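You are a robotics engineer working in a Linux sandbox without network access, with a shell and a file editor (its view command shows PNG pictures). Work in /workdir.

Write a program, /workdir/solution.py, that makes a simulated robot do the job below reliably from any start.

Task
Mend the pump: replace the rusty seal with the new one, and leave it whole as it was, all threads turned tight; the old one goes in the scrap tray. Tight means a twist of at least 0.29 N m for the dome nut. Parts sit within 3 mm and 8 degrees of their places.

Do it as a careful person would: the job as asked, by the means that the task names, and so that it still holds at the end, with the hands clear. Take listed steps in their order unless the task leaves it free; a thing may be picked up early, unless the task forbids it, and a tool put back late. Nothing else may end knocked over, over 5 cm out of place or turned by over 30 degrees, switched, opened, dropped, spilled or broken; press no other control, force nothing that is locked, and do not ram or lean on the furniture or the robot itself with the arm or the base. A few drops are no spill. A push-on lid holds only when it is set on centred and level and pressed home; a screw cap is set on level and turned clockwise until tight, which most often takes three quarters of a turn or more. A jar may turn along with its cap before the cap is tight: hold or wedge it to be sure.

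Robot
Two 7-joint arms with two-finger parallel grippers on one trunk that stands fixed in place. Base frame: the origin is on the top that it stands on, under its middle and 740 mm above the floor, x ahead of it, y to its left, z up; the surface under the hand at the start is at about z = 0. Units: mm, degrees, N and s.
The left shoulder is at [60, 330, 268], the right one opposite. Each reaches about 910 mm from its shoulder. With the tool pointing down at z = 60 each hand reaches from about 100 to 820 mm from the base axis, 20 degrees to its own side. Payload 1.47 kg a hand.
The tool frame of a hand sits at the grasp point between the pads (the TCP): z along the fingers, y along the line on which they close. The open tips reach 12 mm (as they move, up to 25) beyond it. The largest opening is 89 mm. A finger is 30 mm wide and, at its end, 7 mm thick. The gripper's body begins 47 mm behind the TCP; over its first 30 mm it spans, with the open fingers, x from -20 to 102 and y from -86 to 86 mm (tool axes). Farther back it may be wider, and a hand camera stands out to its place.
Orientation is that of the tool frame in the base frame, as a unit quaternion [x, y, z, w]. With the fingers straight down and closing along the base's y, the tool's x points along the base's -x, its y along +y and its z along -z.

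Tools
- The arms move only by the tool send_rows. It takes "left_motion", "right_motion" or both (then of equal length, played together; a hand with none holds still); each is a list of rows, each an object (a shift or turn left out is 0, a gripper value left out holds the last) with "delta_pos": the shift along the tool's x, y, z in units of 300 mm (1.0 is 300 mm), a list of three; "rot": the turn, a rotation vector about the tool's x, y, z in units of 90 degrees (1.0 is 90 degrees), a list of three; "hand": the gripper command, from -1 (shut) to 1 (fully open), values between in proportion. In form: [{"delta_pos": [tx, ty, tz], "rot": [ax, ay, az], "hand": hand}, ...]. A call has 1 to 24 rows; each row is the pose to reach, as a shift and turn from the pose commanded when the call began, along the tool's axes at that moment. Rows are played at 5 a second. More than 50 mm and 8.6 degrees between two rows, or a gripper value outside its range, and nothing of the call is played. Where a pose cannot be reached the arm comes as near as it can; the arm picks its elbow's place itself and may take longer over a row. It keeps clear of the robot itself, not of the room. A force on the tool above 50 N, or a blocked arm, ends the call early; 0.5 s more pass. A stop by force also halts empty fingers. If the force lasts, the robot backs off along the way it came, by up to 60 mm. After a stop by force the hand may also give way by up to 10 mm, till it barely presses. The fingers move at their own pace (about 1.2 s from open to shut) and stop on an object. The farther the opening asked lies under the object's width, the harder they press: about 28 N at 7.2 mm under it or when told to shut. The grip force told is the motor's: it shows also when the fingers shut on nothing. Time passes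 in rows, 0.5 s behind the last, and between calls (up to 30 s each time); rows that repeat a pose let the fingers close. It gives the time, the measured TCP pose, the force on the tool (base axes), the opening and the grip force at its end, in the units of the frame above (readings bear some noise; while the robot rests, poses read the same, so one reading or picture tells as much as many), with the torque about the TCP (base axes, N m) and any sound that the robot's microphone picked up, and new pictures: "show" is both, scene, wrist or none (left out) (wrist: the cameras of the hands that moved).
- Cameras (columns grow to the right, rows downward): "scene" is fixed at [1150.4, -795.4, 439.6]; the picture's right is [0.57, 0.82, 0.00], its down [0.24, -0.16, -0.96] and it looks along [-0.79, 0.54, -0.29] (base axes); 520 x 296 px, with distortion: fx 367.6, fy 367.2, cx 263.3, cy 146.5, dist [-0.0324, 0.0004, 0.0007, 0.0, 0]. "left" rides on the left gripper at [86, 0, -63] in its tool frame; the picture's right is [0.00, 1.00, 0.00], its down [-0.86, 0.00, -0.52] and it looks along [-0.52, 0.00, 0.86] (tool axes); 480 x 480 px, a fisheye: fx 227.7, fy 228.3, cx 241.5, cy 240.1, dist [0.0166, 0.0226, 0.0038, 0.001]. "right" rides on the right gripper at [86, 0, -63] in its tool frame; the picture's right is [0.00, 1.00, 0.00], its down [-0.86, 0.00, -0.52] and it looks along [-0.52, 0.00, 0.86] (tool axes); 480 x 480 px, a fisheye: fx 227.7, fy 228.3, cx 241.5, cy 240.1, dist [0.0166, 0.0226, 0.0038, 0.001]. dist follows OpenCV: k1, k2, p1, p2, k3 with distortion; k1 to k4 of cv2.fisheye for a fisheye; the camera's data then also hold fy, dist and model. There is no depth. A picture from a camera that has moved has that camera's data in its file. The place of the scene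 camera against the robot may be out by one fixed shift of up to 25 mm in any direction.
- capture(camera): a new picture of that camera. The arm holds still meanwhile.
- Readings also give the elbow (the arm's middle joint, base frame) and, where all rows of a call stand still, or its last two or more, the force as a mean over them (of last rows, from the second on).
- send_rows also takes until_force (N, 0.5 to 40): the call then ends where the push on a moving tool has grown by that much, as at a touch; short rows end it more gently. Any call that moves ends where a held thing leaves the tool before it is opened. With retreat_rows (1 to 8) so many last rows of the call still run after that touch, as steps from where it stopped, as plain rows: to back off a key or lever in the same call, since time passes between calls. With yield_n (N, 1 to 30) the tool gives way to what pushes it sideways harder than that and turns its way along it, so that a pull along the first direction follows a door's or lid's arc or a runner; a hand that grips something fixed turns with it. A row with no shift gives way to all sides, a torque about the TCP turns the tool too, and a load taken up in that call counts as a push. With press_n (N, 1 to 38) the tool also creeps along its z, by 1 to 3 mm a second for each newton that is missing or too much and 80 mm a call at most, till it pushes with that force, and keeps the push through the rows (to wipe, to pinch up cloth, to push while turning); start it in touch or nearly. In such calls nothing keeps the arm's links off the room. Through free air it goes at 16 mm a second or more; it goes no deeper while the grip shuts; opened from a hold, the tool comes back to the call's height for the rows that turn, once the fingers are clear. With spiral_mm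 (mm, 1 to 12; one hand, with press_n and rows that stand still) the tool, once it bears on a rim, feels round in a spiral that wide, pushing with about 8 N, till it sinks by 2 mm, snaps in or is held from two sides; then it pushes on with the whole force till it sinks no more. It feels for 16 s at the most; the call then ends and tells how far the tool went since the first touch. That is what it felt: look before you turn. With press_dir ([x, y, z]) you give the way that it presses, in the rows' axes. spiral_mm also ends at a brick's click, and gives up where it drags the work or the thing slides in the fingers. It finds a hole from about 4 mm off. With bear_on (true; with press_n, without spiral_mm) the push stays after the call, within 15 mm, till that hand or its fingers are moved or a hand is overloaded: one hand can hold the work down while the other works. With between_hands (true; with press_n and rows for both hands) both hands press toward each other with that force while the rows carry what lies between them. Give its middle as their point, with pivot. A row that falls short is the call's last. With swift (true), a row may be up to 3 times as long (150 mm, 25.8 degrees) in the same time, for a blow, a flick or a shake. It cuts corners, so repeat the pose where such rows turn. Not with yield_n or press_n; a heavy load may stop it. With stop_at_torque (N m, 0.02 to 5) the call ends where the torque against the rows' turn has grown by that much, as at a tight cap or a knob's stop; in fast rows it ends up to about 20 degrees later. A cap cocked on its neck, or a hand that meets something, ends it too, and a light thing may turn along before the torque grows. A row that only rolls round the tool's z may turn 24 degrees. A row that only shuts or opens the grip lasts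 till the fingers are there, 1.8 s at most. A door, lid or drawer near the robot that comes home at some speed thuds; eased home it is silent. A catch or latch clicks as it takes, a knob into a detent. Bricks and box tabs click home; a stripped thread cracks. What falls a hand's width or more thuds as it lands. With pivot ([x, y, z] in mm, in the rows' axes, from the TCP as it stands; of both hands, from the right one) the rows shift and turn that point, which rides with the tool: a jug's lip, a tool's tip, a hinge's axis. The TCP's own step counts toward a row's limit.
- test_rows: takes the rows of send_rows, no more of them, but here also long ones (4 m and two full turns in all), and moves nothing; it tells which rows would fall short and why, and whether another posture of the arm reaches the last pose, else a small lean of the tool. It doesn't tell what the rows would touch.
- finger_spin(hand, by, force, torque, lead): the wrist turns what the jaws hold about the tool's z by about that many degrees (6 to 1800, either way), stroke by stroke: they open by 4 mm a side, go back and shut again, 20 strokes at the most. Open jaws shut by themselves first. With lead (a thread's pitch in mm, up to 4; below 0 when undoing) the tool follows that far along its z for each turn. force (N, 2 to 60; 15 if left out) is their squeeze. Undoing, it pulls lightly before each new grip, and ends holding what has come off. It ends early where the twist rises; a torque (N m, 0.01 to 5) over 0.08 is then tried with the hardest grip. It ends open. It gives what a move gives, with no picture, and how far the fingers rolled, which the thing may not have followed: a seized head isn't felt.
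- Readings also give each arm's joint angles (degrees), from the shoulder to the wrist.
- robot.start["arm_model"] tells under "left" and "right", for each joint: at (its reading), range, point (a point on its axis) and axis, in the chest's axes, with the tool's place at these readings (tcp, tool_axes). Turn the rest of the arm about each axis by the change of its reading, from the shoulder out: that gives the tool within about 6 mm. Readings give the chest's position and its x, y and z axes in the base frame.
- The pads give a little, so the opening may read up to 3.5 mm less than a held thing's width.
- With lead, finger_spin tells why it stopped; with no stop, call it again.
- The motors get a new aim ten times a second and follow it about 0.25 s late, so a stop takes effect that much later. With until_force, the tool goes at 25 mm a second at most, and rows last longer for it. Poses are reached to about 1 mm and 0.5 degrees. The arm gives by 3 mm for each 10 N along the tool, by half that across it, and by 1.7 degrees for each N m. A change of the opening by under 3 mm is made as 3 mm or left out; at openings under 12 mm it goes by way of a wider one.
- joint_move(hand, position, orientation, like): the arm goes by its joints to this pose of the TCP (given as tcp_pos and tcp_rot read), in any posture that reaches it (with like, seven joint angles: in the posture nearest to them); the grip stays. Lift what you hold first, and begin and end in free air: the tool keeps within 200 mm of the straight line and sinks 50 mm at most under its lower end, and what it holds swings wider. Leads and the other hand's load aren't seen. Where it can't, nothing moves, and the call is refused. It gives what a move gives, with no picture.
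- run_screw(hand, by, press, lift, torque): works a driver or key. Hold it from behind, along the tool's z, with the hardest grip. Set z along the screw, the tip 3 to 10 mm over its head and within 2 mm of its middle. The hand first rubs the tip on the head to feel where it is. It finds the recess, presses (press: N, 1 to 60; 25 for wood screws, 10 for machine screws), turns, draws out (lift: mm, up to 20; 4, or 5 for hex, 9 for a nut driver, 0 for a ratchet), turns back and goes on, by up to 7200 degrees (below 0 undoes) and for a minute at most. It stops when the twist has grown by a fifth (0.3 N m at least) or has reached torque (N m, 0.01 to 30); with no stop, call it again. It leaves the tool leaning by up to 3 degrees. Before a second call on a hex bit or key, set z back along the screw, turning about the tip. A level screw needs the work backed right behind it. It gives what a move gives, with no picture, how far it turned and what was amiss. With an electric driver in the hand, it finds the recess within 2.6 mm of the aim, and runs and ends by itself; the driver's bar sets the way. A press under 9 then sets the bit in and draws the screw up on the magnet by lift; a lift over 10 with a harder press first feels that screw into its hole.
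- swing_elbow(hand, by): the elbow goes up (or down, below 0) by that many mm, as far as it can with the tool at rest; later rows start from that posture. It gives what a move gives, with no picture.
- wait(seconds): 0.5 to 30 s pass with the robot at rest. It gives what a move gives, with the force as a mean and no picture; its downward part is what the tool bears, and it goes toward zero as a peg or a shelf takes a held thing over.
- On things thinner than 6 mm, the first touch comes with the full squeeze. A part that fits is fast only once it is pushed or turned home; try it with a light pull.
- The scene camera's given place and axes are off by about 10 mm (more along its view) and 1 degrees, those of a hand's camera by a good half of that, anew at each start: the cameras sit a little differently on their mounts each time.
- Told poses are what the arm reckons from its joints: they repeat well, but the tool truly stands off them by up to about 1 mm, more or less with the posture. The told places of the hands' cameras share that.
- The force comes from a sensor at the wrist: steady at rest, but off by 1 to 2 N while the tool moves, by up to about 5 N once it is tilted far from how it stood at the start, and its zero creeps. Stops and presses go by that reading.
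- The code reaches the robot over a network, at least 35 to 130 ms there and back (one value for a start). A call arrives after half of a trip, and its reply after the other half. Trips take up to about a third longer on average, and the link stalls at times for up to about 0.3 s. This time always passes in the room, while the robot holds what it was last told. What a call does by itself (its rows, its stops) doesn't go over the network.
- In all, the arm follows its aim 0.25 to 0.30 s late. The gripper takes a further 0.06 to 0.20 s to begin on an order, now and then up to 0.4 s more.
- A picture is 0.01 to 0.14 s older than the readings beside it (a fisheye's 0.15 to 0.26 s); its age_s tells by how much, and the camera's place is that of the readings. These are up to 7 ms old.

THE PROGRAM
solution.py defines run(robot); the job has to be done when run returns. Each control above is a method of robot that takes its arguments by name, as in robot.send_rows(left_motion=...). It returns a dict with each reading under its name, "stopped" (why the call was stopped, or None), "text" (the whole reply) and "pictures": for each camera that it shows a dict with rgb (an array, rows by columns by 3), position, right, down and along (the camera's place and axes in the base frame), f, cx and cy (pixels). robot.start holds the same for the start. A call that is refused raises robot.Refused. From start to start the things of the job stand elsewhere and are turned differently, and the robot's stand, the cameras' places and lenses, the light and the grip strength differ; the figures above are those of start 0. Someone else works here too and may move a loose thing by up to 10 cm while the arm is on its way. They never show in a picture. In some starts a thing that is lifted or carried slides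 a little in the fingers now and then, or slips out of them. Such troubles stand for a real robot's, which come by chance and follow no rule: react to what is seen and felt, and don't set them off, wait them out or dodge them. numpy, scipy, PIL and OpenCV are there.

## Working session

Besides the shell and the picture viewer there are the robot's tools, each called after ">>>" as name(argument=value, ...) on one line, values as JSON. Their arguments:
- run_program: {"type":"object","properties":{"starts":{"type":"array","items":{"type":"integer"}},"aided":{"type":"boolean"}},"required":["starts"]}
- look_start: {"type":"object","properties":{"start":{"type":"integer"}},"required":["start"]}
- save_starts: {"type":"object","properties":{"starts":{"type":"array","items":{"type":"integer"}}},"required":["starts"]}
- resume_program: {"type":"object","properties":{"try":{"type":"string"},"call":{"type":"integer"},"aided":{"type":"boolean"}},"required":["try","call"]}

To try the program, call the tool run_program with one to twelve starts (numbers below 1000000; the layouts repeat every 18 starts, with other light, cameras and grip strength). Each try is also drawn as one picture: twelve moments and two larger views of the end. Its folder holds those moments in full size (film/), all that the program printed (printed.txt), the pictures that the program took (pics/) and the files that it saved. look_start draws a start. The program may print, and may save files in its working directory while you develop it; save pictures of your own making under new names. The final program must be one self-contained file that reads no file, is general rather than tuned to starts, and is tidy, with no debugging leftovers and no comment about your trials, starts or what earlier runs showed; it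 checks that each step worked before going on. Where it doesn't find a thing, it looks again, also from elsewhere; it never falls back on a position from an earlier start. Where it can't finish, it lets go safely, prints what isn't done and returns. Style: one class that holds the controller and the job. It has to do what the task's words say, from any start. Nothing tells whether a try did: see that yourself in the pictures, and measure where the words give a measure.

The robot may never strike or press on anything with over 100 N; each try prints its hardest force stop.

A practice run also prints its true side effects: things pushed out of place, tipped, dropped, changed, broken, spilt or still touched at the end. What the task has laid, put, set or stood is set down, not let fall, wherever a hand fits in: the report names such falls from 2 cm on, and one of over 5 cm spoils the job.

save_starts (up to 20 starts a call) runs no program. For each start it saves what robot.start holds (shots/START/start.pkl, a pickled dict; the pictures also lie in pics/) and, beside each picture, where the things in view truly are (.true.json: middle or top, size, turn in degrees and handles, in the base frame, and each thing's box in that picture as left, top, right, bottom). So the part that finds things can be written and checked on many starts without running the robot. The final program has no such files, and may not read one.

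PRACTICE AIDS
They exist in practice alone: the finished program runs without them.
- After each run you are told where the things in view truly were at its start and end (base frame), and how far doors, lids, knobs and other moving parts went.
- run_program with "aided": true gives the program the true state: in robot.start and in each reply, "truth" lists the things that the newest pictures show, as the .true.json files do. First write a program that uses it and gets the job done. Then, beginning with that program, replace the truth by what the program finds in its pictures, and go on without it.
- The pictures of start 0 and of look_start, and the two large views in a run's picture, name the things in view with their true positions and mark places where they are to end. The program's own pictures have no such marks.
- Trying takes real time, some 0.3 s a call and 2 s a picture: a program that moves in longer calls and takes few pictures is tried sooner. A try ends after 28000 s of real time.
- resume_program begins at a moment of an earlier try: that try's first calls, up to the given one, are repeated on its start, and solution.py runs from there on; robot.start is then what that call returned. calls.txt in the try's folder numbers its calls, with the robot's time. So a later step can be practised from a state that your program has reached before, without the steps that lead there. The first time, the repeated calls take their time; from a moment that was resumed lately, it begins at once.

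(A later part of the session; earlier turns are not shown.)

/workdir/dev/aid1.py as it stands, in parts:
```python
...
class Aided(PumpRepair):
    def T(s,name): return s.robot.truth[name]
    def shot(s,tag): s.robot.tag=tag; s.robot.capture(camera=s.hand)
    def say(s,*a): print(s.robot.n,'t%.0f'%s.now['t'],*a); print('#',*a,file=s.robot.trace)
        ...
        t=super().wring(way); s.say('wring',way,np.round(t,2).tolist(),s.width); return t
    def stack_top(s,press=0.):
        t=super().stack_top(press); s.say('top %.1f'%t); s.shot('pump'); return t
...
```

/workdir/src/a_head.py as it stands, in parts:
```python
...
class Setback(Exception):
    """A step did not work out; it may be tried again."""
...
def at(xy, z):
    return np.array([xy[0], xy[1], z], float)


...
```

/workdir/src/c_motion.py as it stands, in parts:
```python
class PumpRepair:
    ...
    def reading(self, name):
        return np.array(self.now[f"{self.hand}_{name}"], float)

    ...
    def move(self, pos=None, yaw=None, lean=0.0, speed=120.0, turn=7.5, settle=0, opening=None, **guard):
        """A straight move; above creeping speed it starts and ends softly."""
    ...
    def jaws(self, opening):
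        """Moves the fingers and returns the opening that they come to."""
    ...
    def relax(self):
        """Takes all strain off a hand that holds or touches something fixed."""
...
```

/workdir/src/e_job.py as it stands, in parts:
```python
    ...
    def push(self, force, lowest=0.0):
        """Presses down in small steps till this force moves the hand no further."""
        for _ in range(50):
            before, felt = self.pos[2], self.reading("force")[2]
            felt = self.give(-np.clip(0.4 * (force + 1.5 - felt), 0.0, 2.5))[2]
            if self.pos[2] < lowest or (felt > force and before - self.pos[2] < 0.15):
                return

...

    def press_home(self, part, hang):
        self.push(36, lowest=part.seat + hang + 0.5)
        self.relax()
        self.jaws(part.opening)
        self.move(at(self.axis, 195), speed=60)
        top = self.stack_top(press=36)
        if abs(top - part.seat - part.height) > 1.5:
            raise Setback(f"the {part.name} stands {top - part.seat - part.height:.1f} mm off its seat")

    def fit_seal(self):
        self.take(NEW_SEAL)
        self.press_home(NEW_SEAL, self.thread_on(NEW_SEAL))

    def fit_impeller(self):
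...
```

```bash
cd /workdir && cat > tr.sh <<'EOF'
#!/bin/bash
# tr.sh run from to
awk -v a=$2 -v b=$3 '$1+0>=a && $1+0<=b' runs/$1/trace.txt | sed 's/send_r //' | cut -c1-${4:-110}
EOF
chmod +x tr.sh; ./tr.sh 015_start4 227 265; echo; ./tr.sh 015_start2 50 52 200; for r in runs/015*; do grep -o ' e-[0-9]*' $r/trace.txt | tr -d 'e ' | sort -n | head -1; done
```

```text
227 504.6 r [317.9, -176.8, 185.9] y161 F [-0.3, -0.3, -0.3] Tz 0.01 w 34.0 e-311 
228 505.5 r [318.5, -175.4, 187.1] y161 F [-0.1, -0.4, -0.3] Tz 0.01 w 34.0 e-310 
229 506.5 r [318.0, -176.6, 185.9] y161 F [0.1, -0.3, -0.5] Tz 0.01 w 34.0 e-311 
230 508.3 r [318.4, -176.8, 163.2] y161 F [0.4, -0.3, 1.6] Tz 0.01 w 34.0 e-301 
231 509.3 r [318.3, -176.6, 161.5] y161 F [-0.2, -0.6, 4.2] Tz 0.0 w 34.0 e-300 
232 510.3 r [318.1, -176.7, 160.4] y161 F [0.2, -0.2, 6.1] Tz 0.01 w 34.0 e-300 
233 511.2 r [318.7, -176.4, 158.2] y161 F [1.1, 0.8, 5.8] Tz 0.0 w 34.0 e-298 
234 512.2 r [318.4, -176.7, 156.7] y161 F [-0.1, -0.2, 8.3] Tz 0.0 w 34.0 e-298 
235 513.2 r [318.7, -176.5, 153.6] y161 F [-0.2, -1.0, 8.7] Tz 0.01 w 34.0 e-297 
236 514.2 r [318.9, -176.6, 151.7] y161 F [-0.3, -0.7, 8.5] Tz 0.0 w 34.0 e-296 
237 515.2 r [318.8, -176.5, 148.9] y161 F [-0.3, -0.5, 8.6] Tz 0.01 w 34.0 e-294 
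238 516.2 r [318.8, -176.7, 147.5] y161 F [-1.4, -1.4, 11.0] Tz 0.01 w 34.0 e-293 
239 517.1 r [318.9, -176.5, 143.4] y161 F [-0.7, -0.4, 8.8] Tz 0.01 w 34.0 e-291 
240 518.1 r [319.0, -176.5, 141.2] y161 F [-0.3, -0.3, 8.6] Tz 0.0 w 34.0 e-289 
241 519.1 r [318.8, -176.6, 139.2] y161 F [-0.3, -0.7, 8.6] Tz 0.0 w 34.0 e-289 
242 520.1 r [318.9, -176.4, 136.3] y161 F [-0.5, -0.7, 8.6] Tz 0.0 w 34.0 e-286 
243 521.1 r [318.7, -177.1, 134.4] y161 F [0.2, 0.8, 8.3] Tz 0.01 w 34.0 e-286 
244 522.0 r [318.8, -176.8, 131.2] y161 F [-0.5, -0.6, 8.5] Tz 0.01 w 34.0 e-283 
245 523.0 r [318.8, -176.8, 131.1] y161 F [2.8, 1.3, 1.4] Tz 0.01 w 34.0 e-283 
246 524.0 r [318.8, -176.8, 131.1] y161 F [2.7, 1.2, 1.5] Tz 0.01 w 34.0 e-283 
247 525.0 r [318.5, -177.0, 131.1] y161 F [3.2, 1.7, -0.7] Tz 0.01 w 34.0 e-284 
248 526.0 r [318.5, -177.0, 131.1] y161 F [0.7, -0.2, 0.2] Tz 0.02 w 34.0 e-283 
249 527.4 r [318.5, -177.1, 130.0] y161 F [0.0, -0.4, -0.2] Tz 0.01 w 55.9 e-281 
250 529.7 r [317.6, -177.3, 194.8] y161 F [-0.1, -0.3, -0.5] Tz 0.0 w 55.9 e-315 
251 530.5 r [317.5, -177.3, 199.7] y161 F [0.0, 0.0, -0.3] Tz 0.0 w 55.9 e-315 
252 531.8 r [317.9, -176.0, 199.9] y161 F [-0.1, -0.4, -0.1] Tz 0.01 w 16.8 e-314 
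253 532.8 r [317.9, -176.0, 199.9] y161 F [0.0, -0.3, -0.1] Tz 0.01 w 16.8 e-314 
254 533.8 r [318.3, -175.9, 192.2] y161 F [0.0, -0.5, 0.1] Tz 0.01 w 16.8 e-310 
255 534.8 r [317.9, -176.3, 192.1] y161 F [0.0, -0.4, 0.0] Tz 0.01 w 16.8 e-313 
256 538.2 r [318.0, -176.0, 149.4] y161 F [-0.6, -0.4, 1.0] Tz 0.0 w 16.8 e-293 U
257 539.3 r [318.1, -175.8, 149.4] y161 F [-0.8, -0.3, 0.7] Tz 0.01 w 16.8 e-293 U
258 540.3 r [318.3, -175.5, 149.3] y161 F [-1.8, 0.8, 4.6] Tz 0.03 w 16.8 e-291 
259 541.3 r [318.4, -175.3, 149.3] y161 F [-4.9, -0.4, 11.6] Tz 0.02 w 17.2 e-291 
260 542.2 r [318.3, -175.2, 149.2] y161 F [-4.6, -2.2, 15.4] Tz 0.02 w 17.7 e-291 
261 543.2 r [318.3, -175.1, 149.2] y161 F [-7.5, -1.8, 22.0] Tz -0.01 w 17.7 e-291 
262 544.2 r [318.4, -175.0, 149.1] y161 F [-6.5, -3.5, 25.7] Tz 0.02 w 17.7 e-291 
263 545.2 r [318.3, -175.0, 149.1] y161 F [-6.5, -4.0, 31.2] Tz 0.01 w 17.7 e-291 
264 546.8 r [318.5, -174.4, 148.9] y161 F [-6.7, -3.5, 34.0] Tz -0.29 w 22.1 e-292 
265 547.9 r [317.6, -175.2, 149.6] y161 F [-2.9, -1.1, 2.9] Tz -0.02 w 15.6 e-291 U stopped in row 1 (right ha

50 246.1 finger r [388.8, -247.4, 185.3] y331 F [0.3, 0.0, -0.3] Tz 0.0 w 16.7 e-287 U fingers rolled: -720.0 strokes: 5 stopped: it has come off its thread and is still held
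51 247.4 r [389.1, -246.9, 200.3] y331 F [0.0, 0.1, -0.5] Tz 0.0 w 16.7 e-294 
52 251.3 r [407.5, -151.4, 192.5] y253 F [0.1, -0.1, 0.1] Tz 0.01 w 0.0 e-211 U heard: thud stopped in row 18 (right hand): the held thing left the tool; the commanded pose is now the measured one
-294
-319
```

```bash
cd /workdir && python3 - <<'EOF'
s=open('src/e_job.py').read()
a=s.index("    def press_home"); b=s.index("    def fit_seal")
s=s[:a]+'''    def press_home(self, part, hang):
        """Pushes the held part onto its seat; where it then stands high, the fingertips press it."""
        self.push(36, lowest=part.seat + hang + 0.3)
        self.relax()
        self.jaws(part.opening)
        self.move(at(self.axis, 195), speed=60)
        for press in (0, 27, 31):
            proud = self.stack_top(press) - part.seat - part.height
            if abs(proud) < 1.1:
                return
        raise Setback(f"the {part.name} stands {proud:.1f} mm off its seat")

'''+s[b:]
open('src/e_job.py','w').write(s)
s=open('dev/aid1.py').read()
s=s.replace("    def stack_top(s","""    def push(s,*a,**k):
        super().push(*a,**k); s.say('pushed',s.pos,s.reading('force'))
    def seek_key(s,y):
        super().seek_key(y); s.shot('key'); s.say('key',s.T('impeller')['yaw'],s.pos,s.twist)
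    def stack_top(s""")
open('dev/aid1.py','w').write(s)
EOF
cat src/a_head.py src/c_motion.py src/e_job.py dev/aid1.py > solution.py
```

```text
(no output)
```

>>> run_program(starts=[0,1,3,5,6,7,10,12], aided=true)

```text
start 0: the program ran to its end; ended at 390 s after 158 calls; force stops 0; side effects: none; picture: runs/016_start0/film.png
truly, at the start (base frame, mm): new seal middle [390.0, -75.0, 9.0], turned -23.0 degrees; impeller middle [389.0, -247.0, 133.0], turned 135.0 degrees; dome nut middle [389.0, -247.0, 152.0], turned 135.0 degrees; rusty seal middle [389.0, -247.0, 115.0], turned 135.0 degrees; scrap tray top [537.0, -481.0, 4.0], turned 135.0 degrees; leaflet middle [340.0, -646.0, 133.0], turned 136.0 degrees; spares board middle [198.0, -85.0, 6.0], turned 135.0 degrees; coolant pump middle [389.0, -247.0, 76.0], turned 135.0 degrees
truly, at the end (base frame, mm): new seal middle [390.0, -75.0, 9.0], turned -23.0 degrees; impeller middle [389.0, -247.0, 138.0], turned 139.0 degrees; dome nut middle [563.0, -185.0, 10.0], turned -34.0 degrees; rusty seal middle [389.0, -247.0, 115.0], turned 135.0 degrees; scrap tray top [537.0, -481.0, 4.0], turned 135.0 degrees; scrap tray middle [537.0, -481.0, 14.0], turned 135.0 degrees; coolant pump middle [389.0, -247.0, 76.0], turned 135.0 degrees; pump spanner middle [665.0, -340.0, 25.0], turned 166.0 degrees; spanner rest middle [665.0, -340.0, 11.0], turned 166.0 degrees; leaflet middle [340.0, -646.0, 133.0], turned 136.0 degrees
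17 t33 STEP nut
44 t72 wring 1 [0.16, 0.15, 0.17, 0.19, -0.1, 0.12, 0.06, -0.09] 17.2
   ! 45 fingers rolled: -720.0 strokes: 5
   ! 47 fingers rolled: -720.0 strokes: 5
   ! 49 fingers rolled: -720.0 strokes: 5 stopped: it has come off its thread and is still held
49 t246 spot dome nut [ 565. -185.] 61.050376136757336
58 t267 axis [ 389.7 -247.2]
58 t267 STEP top
67 t279 top 142.8
68 t279 STEP imp
   ! 88 stopped in row 2 (right hand): the held thing left the tool; the commanded pose is now the measured one
88 t304 SETBACK stopped in row 2 (right hand): the held thing left the tool; the commanded pose is now the measured one
97 t314     dome nut [563.0, -185.0, 10.0] -34.0 0
97 t314     impeller [389.0, -247.0, 138.0] 139.0 0
97 t314     rusty seal [389.0, -247.0, 115.0] 135.0 0
97 t314     new seal [390.0, -75.0, 9.0] -23.0 0
97 t314 STEP imp
   ! 116 stopped in row 2 (right hand): the held thing left the tool; the commanded pose is now the measured one
116 t339 SETBACK stopped in row 2 (right hand): the held thing left the tool; the commanded pose is now the measured one
125 t348     dome nut [563.0, -185.0, 10.0] -34.0 0
125 t348     impeller [389.0, -247.0, 138.0] 139.0 0
125 t348     rusty seal [389.0, -247.0, 115.0] 135.0 0
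125 t348     new seal [390.0, -75.0, 9.0] -23.0 0
125 t348 STEP imp
   ! 149 stopped in row 2 (right hand): the held thing left the tool; the commanded pose is now the measured one
149 t379 SETBACK stopped in row 2 (right hand): the held thing left the tool; the commanded pose is now the measured one
158 t390     dome nut [563.0, -185.0, 10.0] -34.0 0
158 t390     impeller [389.0, -247.0, 138.0] 139.0 1
158 t390     rusty seal [389.0, -247.0, 115.0] 135.0 0
158 t390     new seal [390.0, -75.0, 9.0] -23.0 0
FAILED imp

start 1: the program ran to its end; ended at 708 s after 371 calls; force stops 0; side effects: none; picture: runs/016_start1/film.png
truly, at the start (base frame, mm): new seal middle [319.0, 9.0, 9.0], turned -69.0 degrees; impeller middle [389.0, -247.0, 133.0], turned 135.0 degrees; dome nut middle [389.0, -247.0, 152.0], turned 135.0 degrees; rusty seal middle [389.0, -247.0, 115.0], turned 135.0 degrees; scrap tray top [537.0, -481.0, 4.0], turned 135.0 degrees; coolant pump middle [389.0, -247.0, 76.0], turned 135.0 degrees; spares board middle [198.0, -85.0, 6.0], turned 135.0 degrees; leaflet middle [405.0, -719.0, 133.0], turned 152.0 degrees; scrap tray middle [537.0, -481.0, 14.0], turned 135.0 degrees
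truly, at the end (base frame, mm): new seal middle [389.0, -247.0, 115.0], turned -64.0 degrees; impeller middle [389.0, -248.0, 138.0], turned 135.0 degrees; dome nut middle [445.0, -70.0, 10.0], turned -16.0 degrees; rusty seal middle [537.0, -482.0, 13.0], turned 127.0 degrees; scrap tray top [538.0, -481.0, 4.0], turned 135.0 degrees; coolant pump middle [389.0, -247.0, 76.0], turned 135.0 degrees; spares board middle [198.0, -85.0, 6.0], turned 135.0 degrees; scrap tray middle [538.0, -481.0, 14.0], turned 135.0 degrees; pump spanner middle [696.0, -314.0, 25.0], turned 118.0 degrees; spanner rest middle [697.0, -314.0, 11.0], turned 118.0 degrees
17 t34 STEP nut
48 t79 wring 1 [0.23, 0.33, 0.28, 0.14, 0.17, 0.01, 0.1, 0.03] 17.2
   ! 49 fingers rolled: -720.0 strokes: 5
   ! 51 fingers rolled: -720.0 strokes: 5
   ! 53 fingers rolled: -720.0 strokes: 5 stopped: it has come off its thread and is still held
53 t256 spot dome nut [445. -70.] 61.04100854029167
62 t276 axis [ 389.1 -247.5]
62 t276 STEP top
69 t287 top 142.1
70 t287 STEP imp
90 t313 spot impeller [ 580. -325.] 81.01601673165976
97 t328 STEP top
106 t343 top 124.4
107 t343 STEP old
148 t399 STEP top
158 t417 top 106.5
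159 t417 STEP over
166 t425 STEP seal
172 t437 locate new seal [319.   9.   9.] -69.0 0
183 t453 SETBACK the jaws shut to 0 mm, not on the new seal
192 t468     dome nut [445.0, -70.0, 10.0] -16.0 0
192 t468     impeller [579.0, -325.0, 9.0] 123.0 0
192 t468     rusty seal [537.0, -482.0, 13.0] 127.0 0
192 t468     new seal [312.0, 62.0, 9.0] -63.0 0
192 t468 STEP seal
198 t481 locate new seal [312.  62.   9.] -63.0 0
216 t510 held [389.0, -249.0, 183.0] 1 [ 388.2 -248.7  200.1]
241 t538 pushed [ 388.7 -247.1  131.3] [-3.8  0.6 23.9]
262 t566 top 124.3
263 t566 STEP impeller
270 t578 locate impeller [ 579. -325.    9.] 123.0 0
286 t607 held [389.0, -247.0, 186.0] 0 [ 389.  -246.7  199.8]
316 t640 key 136.0 [ 388.7 -247.2  159.4] 0.04
324 t648 pushed [ 389.2 -247.7  145.5] [-0.7 -0.3 15.7]
342 t671 top 149.6
   ! 356 stopped in row 2 (right hand): the held thing left the tool; the commanded pose is now the measured one
356 t688 SETBACK stopped in row 2 (right hand): the held thing left the tool; the commanded pose is now the measured one
365 t698     dome nut [445.0, -70.0, 10.0] -16.0 0
365 t698     impeller [389.0, -248.0, 138.0] 135.0 3
365 t698     rusty seal [537.0, -482.0, 13.0] 127.0 0
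365 t698     new seal [389.0, -247.0, 115.0] -64.0 0
365 t698 STEP impeller
371 t707 locate impeller [ 389. -248.  138.] 135.0 3
FAILED lying

start 3: the program ran to its end; ended at 604 s after 308 calls; force stops 0; side effects: none; picture: runs/016_start3/film.png
truly, at the start (base frame, mm): new seal middle [366.0, 30.0, 21.0], turned -177.0 degrees; impeller middle [389.0, -247.0, 133.0], turned 135.0 degrees; dome nut middle [389.0, -247.0, 152.0], turned 135.0 degrees; rusty seal middle [389.0, -247.0, 115.0], turned 135.0 degrees; scrap tray top [537.0, -481.0, 4.0], turned 135.0 degrees; leaflet middle [334.0, -604.0, 133.0], turned 123.0 degrees; coolant pump middle [389.0, -247.0, 76.0], turned 135.0 degrees; spares board middle [294.0, -24.0, 6.0], turned 138.0 degrees; scrap tray middle [537.0, -481.0, 14.0], turned 135.0 degrees
truly, at the end (base frame, mm): new seal middle [389.0, -247.0, 115.0], turned -169.0 degrees; impeller middle [105.0, -5.0, 9.0], turned -156.0 degrees; dome nut middle [564.0, -184.0, 10.0], turned -34.0 degrees; rusty seal middle [537.0, -481.0, 13.0], turned 126.0 degrees; scrap tray top [538.0, -481.0, 4.0], turned 135.0 degrees; coolant pump middle [389.0, -247.0, 76.0], turned 135.0 degrees; pump spanner middle [620.0, -366.0, 25.0], turned 134.0 degrees; spares board middle [294.0, -24.0, 6.0], turned 138.0 degrees; spanner rest middle [620.0, -366.0, 11.0], turned 134.0 degrees; scrap tray middle [538.0, -481.0, 14.0], turned 135.0 degrees; leaflet middle [334.0, -604.0, 133.0], turned 123.0 degrees
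17 t33 STEP nut
52 t80 wring 1 [0.24, 0.24, 0.29, 0.18, 0.19, 0.08, 0.11, 0.07] 17.2
   ! 53 fingers rolled: -720.0 strokes: 5
   ! 55 fingers rolled: -720.0 strokes: 5
   ! 60 fingers rolled: -720.0 strokes: 5 stopped: it has come off its thread and is still held
60 t255 spot dome nut [ 565. -185.] 61.1988225795005
69 t276 axis [ 389.4 -247.1]
69 t276 STEP top
79 t289 top 142.4
80 t289 STEP imp
101 t316 spot impeller [105.  -5.] 80.0693119442144
109 t332 STEP top
119 t348 top 124.6
120 t348 STEP old
158 t399 STEP top
165 t412 top 106.7
166 t412 STEP over
173 t421 STEP seal
179 t432 locate new seal [366.  30.  21.] -177.0 0
187 t445 spot new seal [ 625. -250.] 64.67706997493696
203 t475 locate new seal [ 626. -251.    9.] 139.0 0
223 t505 held [388.0, -246.0, 182.0] 0 [ 389.3 -246.5  199.5]
247 t532 pushed [ 390.8 -248.   131. ] [-1.5 -1.5 18.2]
269 t558 top 141.0
   ! 293 stopped in row 1 (right hand): the held thing left the tool; the commanded pose is now the measured one
293 t584 SETBACK stopped in row 1 (right hand): the held thing left the tool; the commanded pose is now the measured one
302 t594     dome nut [564.0, -184.0, 10.0] -34.0 0
302 t594     impeller [105.0, -5.0, 9.0] -156.0 0
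302 t594     rusty seal [537.0, -481.0, 13.0] 126.0 0
302 t594     new seal [389.0, -247.0, 115.0] -169.0 0
302 t594 STEP seal
308 t604 locate new seal [ 389. -247.  115.] -169.0 0
FAILED lying

start 5: the program ran to its end; ended at 524 s after 226 calls; force stops 0; side effects: none; picture: runs/016_start5/film.png
truly, at the start (base frame, mm): new seal middle [171.0, -171.0, 9.0], turned 151.0 degrees; impeller middle [389.0, -247.0, 133.0], turned 135.0 degrees; dome nut middle [389.0, -247.0, 152.0], turned 135.0 degrees; rusty seal middle [389.0, -247.0, 115.0], turned 135.0 degrees; scrap tray top [537.0, -481.0, 4.0], turned 135.0 degrees; coolant pump middle [389.0, -247.0, 76.0], turned 135.0 degrees; spares board middle [204.0, -60.0, 6.0], turned 104.0 degrees; leaflet middle [361.0, -630.0, 133.0], turned 144.0 degrees
truly, at the end (base frame, mm): new seal middle [107.0, -195.0, 9.0], turned 149.0 degrees; impeller middle [679.0, -432.0, 9.0], turned 112.0 degrees; dome nut middle [431.0, -67.0, 10.0], turned -15.0 degrees; rusty seal middle [537.0, -483.0, 13.0], turned 126.0 degrees; scrap tray top [538.0, -481.0, 4.0], turned 135.0 degrees; scrap tray middle [538.0, -481.0, 14.0], turned 135.0 degrees; pump spanner middle [640.0, -322.0, 25.0], turned 170.0 degrees; coolant pump middle [389.0, -247.0, 76.0], turned 135.0 degrees; spanner rest middle [640.0, -322.0, 11.0], turned 170.0 degrees; leaflet middle [361.0, -630.0, 133.0], turned 144.0 degrees
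17 t33 STEP nut
46 t75 wring 1 [0.24, 0.25, 0.27, 0.1, 0.17, 0.16, 0.13, 0.05] 17.1
   ! 47 fingers rolled: -720.0 strokes: 5
   ! 49 fingers rolled: -720.0 strokes: 5
   ! 53 fingers rolled: -720.0 strokes: 5 stopped: it has come off its thread and is still held
53 t252 spot dome nut [430. -65.] 61.13728850019862
62 t271 axis [ 388.9 -246.5]
62 t271 STEP top
72 t285 top 142.4
73 t285 STEP imp
96 t313 spot impeller [ 680. -430.] 79.91331021864126
104 t329 STEP top
112 t342 top 124.5
113 t342 STEP old
147 t389 STEP top
157 t406 top 106.6
158 t406 STEP over
165 t414 STEP seal
183 t449 locate new seal [ 171. -171.    9.] 151.0 0
194 t467 SETBACK the jaws shut to 0 mm, not on the new seal
204 t483     dome nut [431.0, -67.0, 10.0] -15.0 0
204 t483     impeller [679.0, -432.0, 9.0] 112.0 0
204 t483     rusty seal [537.0, -483.0, 13.0] 126.0 0
204 t483     new seal [107.0, -195.0, 9.0] 149.0 0
204 t483 STEP seal
206 t489 SETBACK the arm fell short
215 t504     dome nut [431.0, -67.0, 10.0] -15.0 0
215 t504     impeller [679.0, -432.0, 9.0] 112.0 0
215 t504     rusty seal [537.0, -483.0, 13.0] 126.0 0
215 t504     new seal [107.0, -195.0, 9.0] 149.0 0
215 t504 STEP seal
217 t510 SETBACK the arm fell short
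226 t524     dome nut [431.0, -67.0, 10.0] -15.0 0
226 t524     impeller [679.0, -432.0, 9.0] 112.0 0
226 t524     rusty seal [537.0, -483.0, 13.0] 126.0 0
226 t524     new seal [107.0, -195.0, 9.0] 149.0 0
FAILED seal

start 6: the program ran to its end; ended at 1074 s after 569 calls; force stops 0; side effects: none; picture: runs/016_start6/film.png
truly, at the start (base frame, mm): new seal middle [351.0, -122.0, 9.0], turned -168.0 degrees; impeller middle [389.0, -247.0, 133.0], turned 135.0 degrees; dome nut middle [389.0, -247.0, 152.0], turned 135.0 degrees; rusty seal middle [389.0, -247.0, 115.0], turned 135.0 degrees; scrap tray top [537.0, -481.0, 4.0], turned 135.0 degrees; leaflet middle [319.0, -596.0, 133.0], turned 144.0 degrees; coolant pump middle [389.0, -247.0, 76.0], turned 135.0 degrees; scrap tray middle [537.0, -481.0, 14.0], turned 135.0 degrees
truly, at the end (base frame, mm): new seal middle [389.0, -247.0, 115.0], turned 128.0 degrees; impeller middle [389.0, -248.0, 133.0], turned 137.0 degrees; dome nut middle [389.0, -247.0, 152.0], turned 47.0 degrees; rusty seal middle [537.0, -481.0, 13.0], turned 127.0 degrees; scrap tray top [538.0, -481.0, 4.0], turned 135.0 degrees; coolant pump middle [389.0, -247.0, 76.0], turned 135.0 degrees; pump spanner middle [649.0, -256.0, 25.0], turned 131.0 degrees; spares board middle [198.0, -85.0, 6.0], turned 135.0 degrees; spanner rest middle [649.0, -256.0, 11.0], turned 131.0 degrees; scrap tray middle [538.0, -481.0, 14.0], turned 135.0 degrees; leaflet middle [319.0, -596.0, 133.0], turned 144.0 degrees
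17 t33 STEP nut
44 t71 wring 1 [0.19, 0.28, 0.29, 0.19, 0.05, 0.13, 0.01, 0.08] 17.1
   ! 45 fingers rolled: -720.0 strokes: 5
   ! 50 fingers rolled: -720.0 strokes: 5
   ! 55 fingers rolled: -720.0 strokes: 5 stopped: it has come off its thread and is still held
55 t252 spot dome nut [425. -65.] 61.043676758243066
64 t272 axis [ 389.  -247.5]
64 t272 STEP top
72 t283 top 142.2
73 t283 STEP imp
92 t308 spot impeller [ 580. -330.] 81.12332918066879
99 t321 STEP top
108 t336 top 124.5
109 t336 STEP old
149 t386 STEP top
157 t401 top 106.5
158 t401 STEP over
165 t409 STEP seal
171 t420 locate new seal [ 351. -122.    9.] -168.0 0
181 t438 spot new seal [355.  -5.] 68.59777413162601
196 t466 locate new seal [355.  -5.   9.] 117.0 0
214 t493 held [387.0, -246.0, 185.0] 1 [ 387.2 -246.3  201. ]
233 t514 pushed [ 389.9 -247.6  130.9] [-0.1 -0.3 16.4]
253 t539 top 129.2
267 t554 pushed [ 389.3 -246.5  149.3] [-7.1 -0.9 27.9]
273 t561 top 124.3
274 t561 STEP impeller
281 t572 locate impeller [ 579. -331.    9.] 121.0 0
289 t588 SETBACK the jaws shut to 0 mm, not on the impeller
298 t600     dome nut [424.0, -66.0, 10.0] -14.0 0
298 t600     impeller [641.0, -388.0, 9.0] 122.0 0
298 t600     rusty seal [537.0, -481.0, 13.0] 127.0 0
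298 t600     new seal [389.0, -247.0, 115.0] 128.0 0
298 t600 STEP impeller
304 t610 locate impeller [ 641. -388.    9.] 122.0 0
320 t637 held [391.0, -244.0, 185.0] 0 [ 389.1 -246.7  198.5]
390 t714 key 140.0 [ 390.  -250.7  161. ] 0.02
399 t724 pushed [ 390.  -250.5  145.9] [-2.3 -2.3 20.9]
418 t747 top 153.9
436 t765 pushed [ 390.  -247.6  167.1] [-4.2 -3.  28.2]
442 t772 top 142.1
443 t772 STEP nut on
450 t782 locate dome nut [424. -66.  10.] -14.0 0
477 t822 held [389.0, -248.0, 183.0] 0 [ 389.2 -247.8  200.1]
   ! 503 fingers rolled: 720.0 strokes: 5
   ! 507 fingers rolled: 720.0 strokes: 5
   ! 509 fingers rolled: 559.0 strokes: 5 stopped: the twist at the wrist rose to the torque asked for
536 t1033 wring -1 [0.1, 0.22, 0.36, 0.31, 0.26, 0.3, 0.3, 0.29] 18.6
561 t1064 wring 1 [0.39, 0.36, 0.33, 0.27, 0.31, 0.18, 0.21, 0.27] 18.6

start 7: the program ran to its end; ended at 559 s after 260 calls; force stops 0; side effects: none; picture: runs/016_start7/film.png
truly, at the start (base frame, mm): new seal middle [276.0, -90.0, 15.0], turned -29.0 degrees; impeller middle [389.0, -247.0, 133.0], turned 135.0 degrees; dome nut middle [389.0, -247.0, 152.0], turned 135.0 degrees; rusty seal middle [389.0, -247.0, 115.0], turned 135.0 degrees; scrap tray top [537.0, -481.0, 4.0], turned 135.0 degrees; leaflet middle [434.0, -691.0, 133.0], turned 142.0 degrees; scrap tray middle [537.0, -481.0, 14.0], turned 135.0 degrees; coolant pump middle [389.0, -247.0, 76.0], turned 135.0 degrees; spares board middle [188.0, -63.0, 6.0], turned 146.0 degrees
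truly, at the end (base frame, mm): new seal middle [382.0, -170.0, 19.0], turned -7.0 degrees; impeller middle [703.0, -487.0, 9.0], turned 108.0 degrees; dome nut middle [446.0, -70.0, 10.0], turned -16.0 degrees; rusty seal middle [536.0, -481.0, 13.0], turned 126.0 degrees; scrap tray top [538.0, -481.0, 4.0], turned 135.0 degrees; pump spanner middle [601.0, -328.0, 25.0], turned 124.0 degrees; scrap tray middle [538.0, -481.0, 14.0], turned 135.0 degrees; coolant pump middle [389.0, -247.0, 76.0], turned 135.0 degrees; spanner rest middle [601.0, -328.0, 11.0], turned 124.0 degrees; leaflet middle [434.0, -691.0, 133.0], turned 142.0 degrees
17 t32 STEP nut
42 t66 wring 1 [0.31, 0.23, 0.16, 0.06, 0.13, 0.1, 0.02, 0.03] 17.2
   ! 43 fingers rolled: -720.0 strokes: 5
   ! 47 fingers rolled: -720.0 strokes: 5
   ! 49 fingers rolled: -720.0 strokes: 5 stopped: it has come off its thread and is still held
49 t242 spot dome nut [445. -70.] 61.06238876420963
58 t261 axis [ 389.  -247.4]
58 t261 STEP top
68 t275 top 142.3
69 t275 STEP imp
88 t299 spot impeller [ 705. -485.] 79.88530763802953
96 t315 STEP top
105 t330 top 124.2
106 t330 STEP old
143 t376 STEP top
153 t393 top 106.2
154 t393 STEP over
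161 t401 STEP seal
167 t411 locate new seal [276. -90.  15.] -29.0 27
176 t429 spot new seal [375. -10.] 69.4569792968769
192 t454 locate new seal [373. -11.   9.] 25.0 0
   ! 211 heard: thud stopped in row 16 (right hand): the held thing left the tool; the commanded pose is now the measured one
211 t481 SETBACK stopped in row 16 (right hand): the held thing left the tool; the commanded pose is now the measured one
219 t489     dome nut [446.0, -70.0, 10.0] -16.0 0
219 t489     impeller [703.0, -487.0, 9.0] 108.0 0
219 t489     rusty seal [536.0, -481.0, 13.0] 126.0 0
219 t489     new seal [382.0, -170.0, 19.0] -7.0 0
219 t489 STEP seal
225 t498 locate new seal [ 382. -170.   19.] -7.0 0
231 t514 SETBACK the fingers came down on something at the new seal
240 t524     dome nut [446.0, -70.0, 10.0] -16.0 0
240 t524     impeller [703.0, -487.0, 9.0] 108.0 0
240 t524     rusty seal [536.0, -481.0, 13.0] 126.0 0
240 t524     new seal [382.0, -170.0, 19.0] -7.0 0
240 t524 STEP seal
246 t534 locate new seal [ 382. -170.   19.] -7.0 0
251 t549 SETBACK the fingers came down on something at the new seal
260 t559     dome nut [446.0, -70.0, 10.0] -16.0 0
260 t559     impeller [703.0, -487.0, 9.0] 108.0 0
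260 t559     rusty seal [536.0, -481.0, 13.0] 126.0 0
260 t559     new seal [382.0, -170.0, 19.0] -7.0 0
FAILED seal

start 10: the program ran to its end; ended at 607 s after 255 calls; force stops 0; side effects: none; picture: runs/016_start10/film.png
truly, at the start (base frame, mm): new seal middle [230.0, -191.0, 9.0], turned -110.0 degrees; impeller middle [389.0, -247.0, 133.0], turned 135.0 degrees; dome nut middle [389.0, -247.0, 152.0], turned 135.0 degrees; rusty seal middle [389.0, -247.0, 115.0], turned 135.0 degrees; scrap tray top [537.0, -481.0, 4.0], turned 135.0 degrees; leaflet middle [294.0, -578.0, 133.0], turned 114.0 degrees; coolant pump middle [389.0, -247.0, 76.0], turned 135.0 degrees; scrap tray middle [537.0, -481.0, 14.0], turned 135.0 degrees; spares board middle [154.0, -112.0, 6.0], turned 164.0 degrees
truly, at the end (base frame, mm): new seal middle [230.0, -191.0, 9.0], turned -110.0 degrees; impeller middle [300.0, 26.0, 9.0], turned -175.0 degrees; dome nut middle [355.0, -65.0, 10.0], turned -8.0 degrees; rusty seal middle [538.0, -480.0, 13.0], turned 130.0 degrees; scrap tray top [537.0, -481.0, 4.0], turned 135.0 degrees; scrap tray middle [537.0, -481.0, 14.0], turned 135.0 degrees; pump spanner middle [633.0, -375.0, 25.0], turned 125.0 degrees; coolant pump middle [389.0, -247.0, 76.0], turned 135.0 degrees; spanner rest middle [633.0, -375.0, 11.0], turned 125.0 degrees; leaflet middle [294.0, -578.0, 133.0], turned 114.0 degrees
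17 t34 STEP nut
54 t87 wring 1 [0.29, 0.19, 0.28, 0.12, 0.18, 0.16, 0.12, 0.05] 17.2
   ! 55 fingers rolled: -720.0 strokes: 5
   ! 59 fingers rolled: -720.0 strokes: 5
   ! 61 fingers rolled: -720.0 strokes: 5 stopped: it has come off its thread and is still held
61 t265 spot dome nut [355. -65.] 61.124987200724576
70 t285 axis [ 388.8 -248. ]
70 t285 STEP top
77 t296 top 141.8
78 t296 STEP imp
98 t323 spot impeller [300.  25.] 81.73062048799181
105 t338 STEP top
115 t354 top 123.9
116 t354 STEP old
154 t406 STEP top
164 t424 top 106.1
165 t424 STEP over
172 t432 STEP seal
190 t468 locate new seal [ 230. -191.    9.] -110.0 0
196 t485 SETBACK the fingers came down on something at the new seal
207 t504     dome nut [355.0, -65.0, 10.0] -8.0 0
207 t504     impeller [300.0, 26.0, 9.0] -175.0 0
207 t504     rusty seal [538.0, -480.0, 13.0] 130.0 0
207 t504     new seal [230.0, -191.0, 9.0] -110.0 0
207 t504 STEP seal
214 t518 locate new seal [ 230. -191.    9.] -110.0 0
220 t536 SETBACK the fingers came down on something at the new seal
231 t556     dome nut [355.0, -65.0, 10.0] -8.0 0
231 t556     impeller [300.0, 26.0, 9.0] -175.0 0
231 t556     rusty seal [538.0, -480.0, 13.0] 130.0 0
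231 t556     new seal [230.0, -191.0, 9.0] -110.0 0
231 t556 STEP seal
238 t570 locate new seal [ 230. -191.    9.] -110.0 0
244 t586 SETBACK the fingers came down on something at the new seal
255 t607     dome nut [355.0, -65.0, 10.0] -8.0 0
255 t607     impeller [300.0, 26.0, 9.0] -175.0 0
255 t607     rusty seal [538.0, -480.0, 13.0] 130.0 0
255 t607     new seal [230.0, -191.0, 9.0] -110.0 0
FAILED seal

start 12: the program ran to its end; ended at 620 s after 296 calls; force stops 0; side effects: none; picture: runs/016_start12/film.png
truly, at the start (base frame, mm): new seal middle [252.0, -164.0, 15.0], turned -161.0 degrees; impeller middle [389.0, -247.0, 133.0], turned 135.0 degrees; dome nut middle [389.0, -247.0, 152.0], turned 135.0 degrees; rusty seal middle [389.0, -247.0, 115.0], turned 135.0 degrees; scrap tray top [537.0, -481.0, 4.0], turned 135.0 degrees; leaflet middle [334.0, -588.0, 133.0], turned 140.0 degrees; scrap tray middle [537.0, -481.0, 14.0], turned 135.0 degrees; pump spanner middle [573.0, -349.0, 25.0], turned 145.0 degrees; coolant pump middle [389.0, -247.0, 76.0], turned 135.0 degrees; spanner rest middle [573.0, -349.0, 11.0], turned 145.0 degrees
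truly, at the end (base frame, mm): new seal middle [389.0, -247.0, 115.0], turned -93.0 degrees; impeller middle [355.0, -44.0, 9.0], turned 169.0 degrees; dome nut middle [576.0, -245.0, 10.0], turned -41.0 degrees; rusty seal middle [537.0, -482.0, 13.0], turned 127.0 degrees; scrap tray top [538.0, -481.0, 4.0], turned 135.0 degrees; coolant pump middle [389.0, -247.0, 76.0], turned 135.0 degrees; pump spanner middle [573.0, -349.0, 25.0], turned 145.0 degrees; spanner rest middle [573.0, -349.0, 11.0], turned 145.0 degrees; spares board middle [165.0, -126.0, 6.0], turned 136.0 degrees; scrap tray middle [538.0, -481.0, 14.0], turned 135.0 degrees; leaflet middle [334.0, -588.0, 133.0], turned 140.0 degrees
17 t34 STEP nut
47 t76 wring 1 [0.29, 0.24, 0.27, 0.23, 0.06, 0.15, 0.03, 0.02] 17.3
   ! 48 fingers rolled: -720.0 strokes: 5
   ! 50 fingers rolled: -720.0 strokes: 5
   ! 53 fingers rolled: -720.0 strokes: 5 stopped: it has come off its thread and is still held
53 t252 spot dome nut [ 575. -245.] 61.017977137896054
62 t274 axis [ 389.  -247.4]
62 t274 STEP top
72 t288 top 142.1
73 t288 STEP imp
92 t313 spot impeller [355. -45.] 80.23904681795602
99 t327 STEP top
109 t343 top 124.2
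110 t343 STEP old
145 t391 STEP top
155 t409 top 106.5
156 t409 STEP over
163 t417 STEP seal
181 t453 locate new seal [ 252. -164.   15.] -161.0 26
188 t470 spot new seal [260.  15.] 68.83022847155415
205 t503 locate new seal [259.  15.   9.] -88.0 0
225 t534 held [390.0, -248.0, 184.0] 0 [ 390.  -247.9  199.9]
247 t559 pushed [ 389.1 -248.1  131.1] [1.3 0.4 9.7]
267 t585 top 125.6
   ! 281 stopped in row 2 (right hand): the held thing left the tool; the commanded pose is now the measured one
281 t601 SETBACK stopped in row 2 (right hand): the held thing left the tool; the commanded pose is now the measured one
290 t611     dome nut [576.0, -245.0, 10.0] -41.0 0
290 t611     impeller [355.0, -44.0, 9.0] 169.0 0
290 t611     rusty seal [537.0, -482.0, 13.0] 127.0 0
290 t611     new seal [389.0, -247.0, 115.0] -93.0 0
290 t611 STEP seal
296 t620 locate new seal [ 389. -247.  115.] -93.0 0
FAILED lying
```

```bash
cd /workdir; echo "-- 0 imp"; ./tr.sh 016_start0 72 88 100; echo "-- 3 top";  ./tr.sh 016_start3 262 274 100; echo "-- 6 top"; ./tr.sh 016_start6 246 253 100;./tr.sh 016_start6 410 418 100; echo "-- 12"; ./tr.sh 016_start12 261 267 100; echo "-- 10"; ./tr.sh 016_start10 190 196 100
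```

```text
-- 0 imp
72 283.7 r [389.8, -246.9, 192.0] y144 F [0.0, 0.1, -0.1] Tz 0.0 w 79.6 e-283 
73 286.9 r [390.0, -247.4, 142.1] y144 F [0.2, 0.3, -0.1] Tz 0.0 w 79.6 e-256 
74 287.9 r [390.2, -247.3, 142.4] y144 F [0.1, 0.1, 0.1] Tz 0.0 w 79.6 e-256 
75 289.0 r [389.4, -246.7, 142.2] y144 F [0.1, 0.2, 0.2] Tz 0.0 w 79.6 e-256 
76 290.0 r [389.8, -247.9, 143.4] y144 F [0.0, 0.1, 0.1] Tz -0.01 w 79.6 e-259 
77 291.0 r [389.2, -246.6, 142.1] y144 F [0.2, 0.3, 0.1] Tz 0.0 w 79.6 e-256 
78 292.7 r [389.2, -246.7, 142.1] y144 F [0.0, 0.6, 0.3] Tz -0.01 w 57.7 e-256 
79 293.7 r [389.2, -246.7, 142.1] y144 F [3.8, 1.6, -7.3] Tz -0.01 w 57.7 e-257 
80 294.7 r [389.2, -246.7, 142.1] y144 F [4.2, 4.0, -11.5] Tz -0.05 w 57.7 e-258 
81 295.7 r [389.2, -246.7, 142.1] y144 F [6.0, 3.1, -17.5] Tz -0.01 w 57.7 e-257 
82 296.7 r [389.0, -246.7, 142.4] y144 F [6.1, 1.5, -20.5] Tz -0.04 w 57.7 e-257 
83 297.8 r [388.7, -246.6, 144.3] y144 F [4.3, 3.6, -20.7] Tz -0.08 w 57.7 e-257 
84 298.8 r [388.4, -246.3, 145.7] y144 F [5.8, 2.0, -23.8] Tz -0.05 w 57.7 e-257 
85 299.8 r [388.9, -246.2, 149.2] y144 F [-2.7, -1.3, -22.0] Tz -0.03 w 57.7 e-259 
86 300.8 r [389.3, -246.5, 154.1] y144 F [-3.5, -2.0, -17.4] Tz -0.28 w 57.3 e-264 
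87 301.8 r [389.4, -246.6, 156.6] y144 F [-3.2, -1.7, -17.8] Tz -0.38 w 56.9 e-264 
88 303.9 r [391.4, -248.2, 168.7] y144 F [-0.7, -0.3, -0.2] Tz 0.0 w 21.4 e-271 U stopped in row 2 (
-- 3 top
262 549.3 r [389.2, -246.6, 199.7] y144 F [-0.3, 0.0, -0.2] Tz -0.01 w 17.2 e-288 
263 550.3 r [389.0, -246.7, 192.5] y144 F [-0.3, 0.4, 0.0] Tz 0.0 w 17.2 e-285 
264 551.3 r [390.3, -247.1, 191.4] y144 F [-0.5, 0.1, 0.3] Tz 0.0 w 17.2 e-284 
265 552.5 r [388.9, -246.8, 192.1] y144 F [0.1, -0.1, -0.1] Tz 0.0 w 17.2 e-286 
266 553.6 r [389.1, -247.0, 191.6] y144 F [0.2, 0.2, 0.1] Tz 0.0 w 17.2 e-284 
267 555.9 r [389.6, -247.3, 166.0] y144 F [-0.6, 0.4, 0.2] Tz 0.0 w 17.2 e-272 U
268 557.1 r [390.0, -247.0, 166.0] y144 F [-0.2, 0.3, -0.1] Tz -0.01 w 17.2 e-272 U
269 558.5 r [388.6, -247.0, 194.7] y144 F [-0.1, 0.2, -0.2] Tz -0.01 w 17.2 e-286 
271 559.5 r [389.3, -247.0, 200.5] y144 F [-0.3, 0.4, -0.1] Tz -0.01 w 17.2 e-288 
272 560.3 r [390.3, -247.4, 200.7] y144 F [-0.4, 0.4, 0.0] Tz -0.01 w 17.2 e-287 
273 561.3 r [390.2, -247.3, 200.6] y144 F [-0.6, 0.2, 0.0] Tz -0.01 w 17.2 e-287 
274 562.3 r [390.0, -247.7, 192.2] y144 F [-0.6, 0.2, 0.2] Tz -0.01 w 17.2 e-283 
-- 6 top
246 528.7 r [389.1, -247.3, 200.2] y144 F [-0.5, -0.7, 0.8] Tz 0.01 w 16.3 e-300 
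247 529.7 r [389.1, -247.3, 200.2] y144 F [-0.5, -0.6, 0.8] Tz 0.01 w 16.3 e-300 
248 530.7 r [389.1, -248.0, 191.5] y144 F [-0.1, -0.6, 0.7] Tz 0.02 w 16.3 e-297 
249 531.7 r [389.4, -246.9, 192.8] y144 F [0.3, -0.6, 0.6] Tz 0.02 w 16.3 e-296 
250 532.7 r [388.8, -247.8, 191.7] y144 F [-0.1, -0.9, 0.4] Tz 0.02 w 16.3 e-298 
251 535.6 r [388.8, -248.0, 154.2] y144 F [-0.1, -0.6, 1.3] Tz 0.02 w 16.3 e-281 U
252 536.8 r [389.0, -247.8, 154.2] y144 F [-0.4, -0.5, 1.7] Tz 0.02 w 16.3 e-281 U
253 538.6 r [389.1, -247.9, 195.1] y144 F [-0.2, -0.5, 0.6] Tz 0.01 w 16.3 e-298 
410 736.1 r [389.9, -250.6, 146.0] y109 F [-1.1, -0.9, 0.9] Tz 0.01 w 80.6 e-275 
411 738.1 r [388.6, -246.3, 195.0] y109 F [-1.0, -0.6, 0.7] Tz 0.01 w 80.6 e-294 
412 738.9 r [388.7, -246.5, 199.5] y109 F [-0.8, -0.4, 0.1] Tz 0.01 w 80.6 e-296 
413 741.1 r [389.2, -247.8, 199.6] y144 F [-1.3, -0.4, 0.6] Tz 0.01 w 16.3 e-305 
414 742.1 r [389.1, -247.8, 199.6] y144 F [-1.3, -0.7, 0.6] Tz 0.01 w 16.3 e-305 
415 743.1 r [389.0, -247.9, 192.0] y144 F [-1.2, -0.8, 0.9] Tz 0.01 w 16.3 e-303 
416 744.8 r [389.6, -248.1, 179.5] y144 F [-0.9, -0.9, 0.3] Tz 0.01 w 16.3 e-298 U
417 746.0 r [389.2, -247.9, 178.9] y144 F [-0.8, -0.5, 1.2] Tz 0.01 w 16.3 e-297 U
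418 747.2 r [389.1, -247.5, 195.5] y144 F [-0.7, -0.3, 0.8] Tz 0.0 w 16.3 e-303 
-- 12
261 575.7 r [388.9, -247.0, 191.2] y144 F [-0.1, 0.5, 0.0] Tz 0.0 w 17.3 e-292 
262 576.8 r [389.0, -246.9, 192.3] y144 F [0.0, 0.4, -0.1] Tz 0.0 w 17.3 e-291 
263 577.8 r [388.9, -247.9, 192.1] y144 F [0.0, 0.3, 0.0] Tz 0.0 w 17.3 e-293 
264 578.9 r [388.8, -247.1, 191.2] y144 F [-0.1, 0.5, 0.0] Tz 0.02 w 17.3 e-292 
265 582.0 r [388.6, -246.9, 150.6] y144 F [-0.2, 0.5, -0.2] Tz 0.01 w 17.3 e-273 U
266 583.0 r [389.0, -246.7, 150.6] y144 F [0.1, 0.4, 0.3] Tz 0.01 w 17.3 e-272 U
267 584.9 r [389.2, -248.2, 195.7] y144 F [0.1, 0.3, -0.2] Tz 0.0 w 17.3 e-293 
-- 10
191 474.1 l [229.7, -191.1, 138.3] y31 F [0.0, -0.2, 0.3] Tz -0.01 w 56.0 e245 
192 476.0 l [229.7, -191.2, 138.3] y18 F [-0.2, -0.2, 0.1] Tz -0.02 w 56.0 e247 
193 477.0 l [229.6, -191.1, 138.2] y18 F [-0.1, -0.3, 0.3] Tz -0.02 w 56.0 e247 
194 482.3 l [230.6, -191.4, 44.7] y18 F [-0.2, -0.2, 0.1] Tz -0.01 w 56.0 e242 
195 483.9 l [230.0, -192.0, 34.1] y18 F [0.0, -0.3, 0.3] Tz -0.01 w 56.0 e240 U
196 485.2 l [230.3, -192.1, 34.1] y18 F [0.0, -0.4, 0.4] Tz -0.01 w 56.0 e241 U
```

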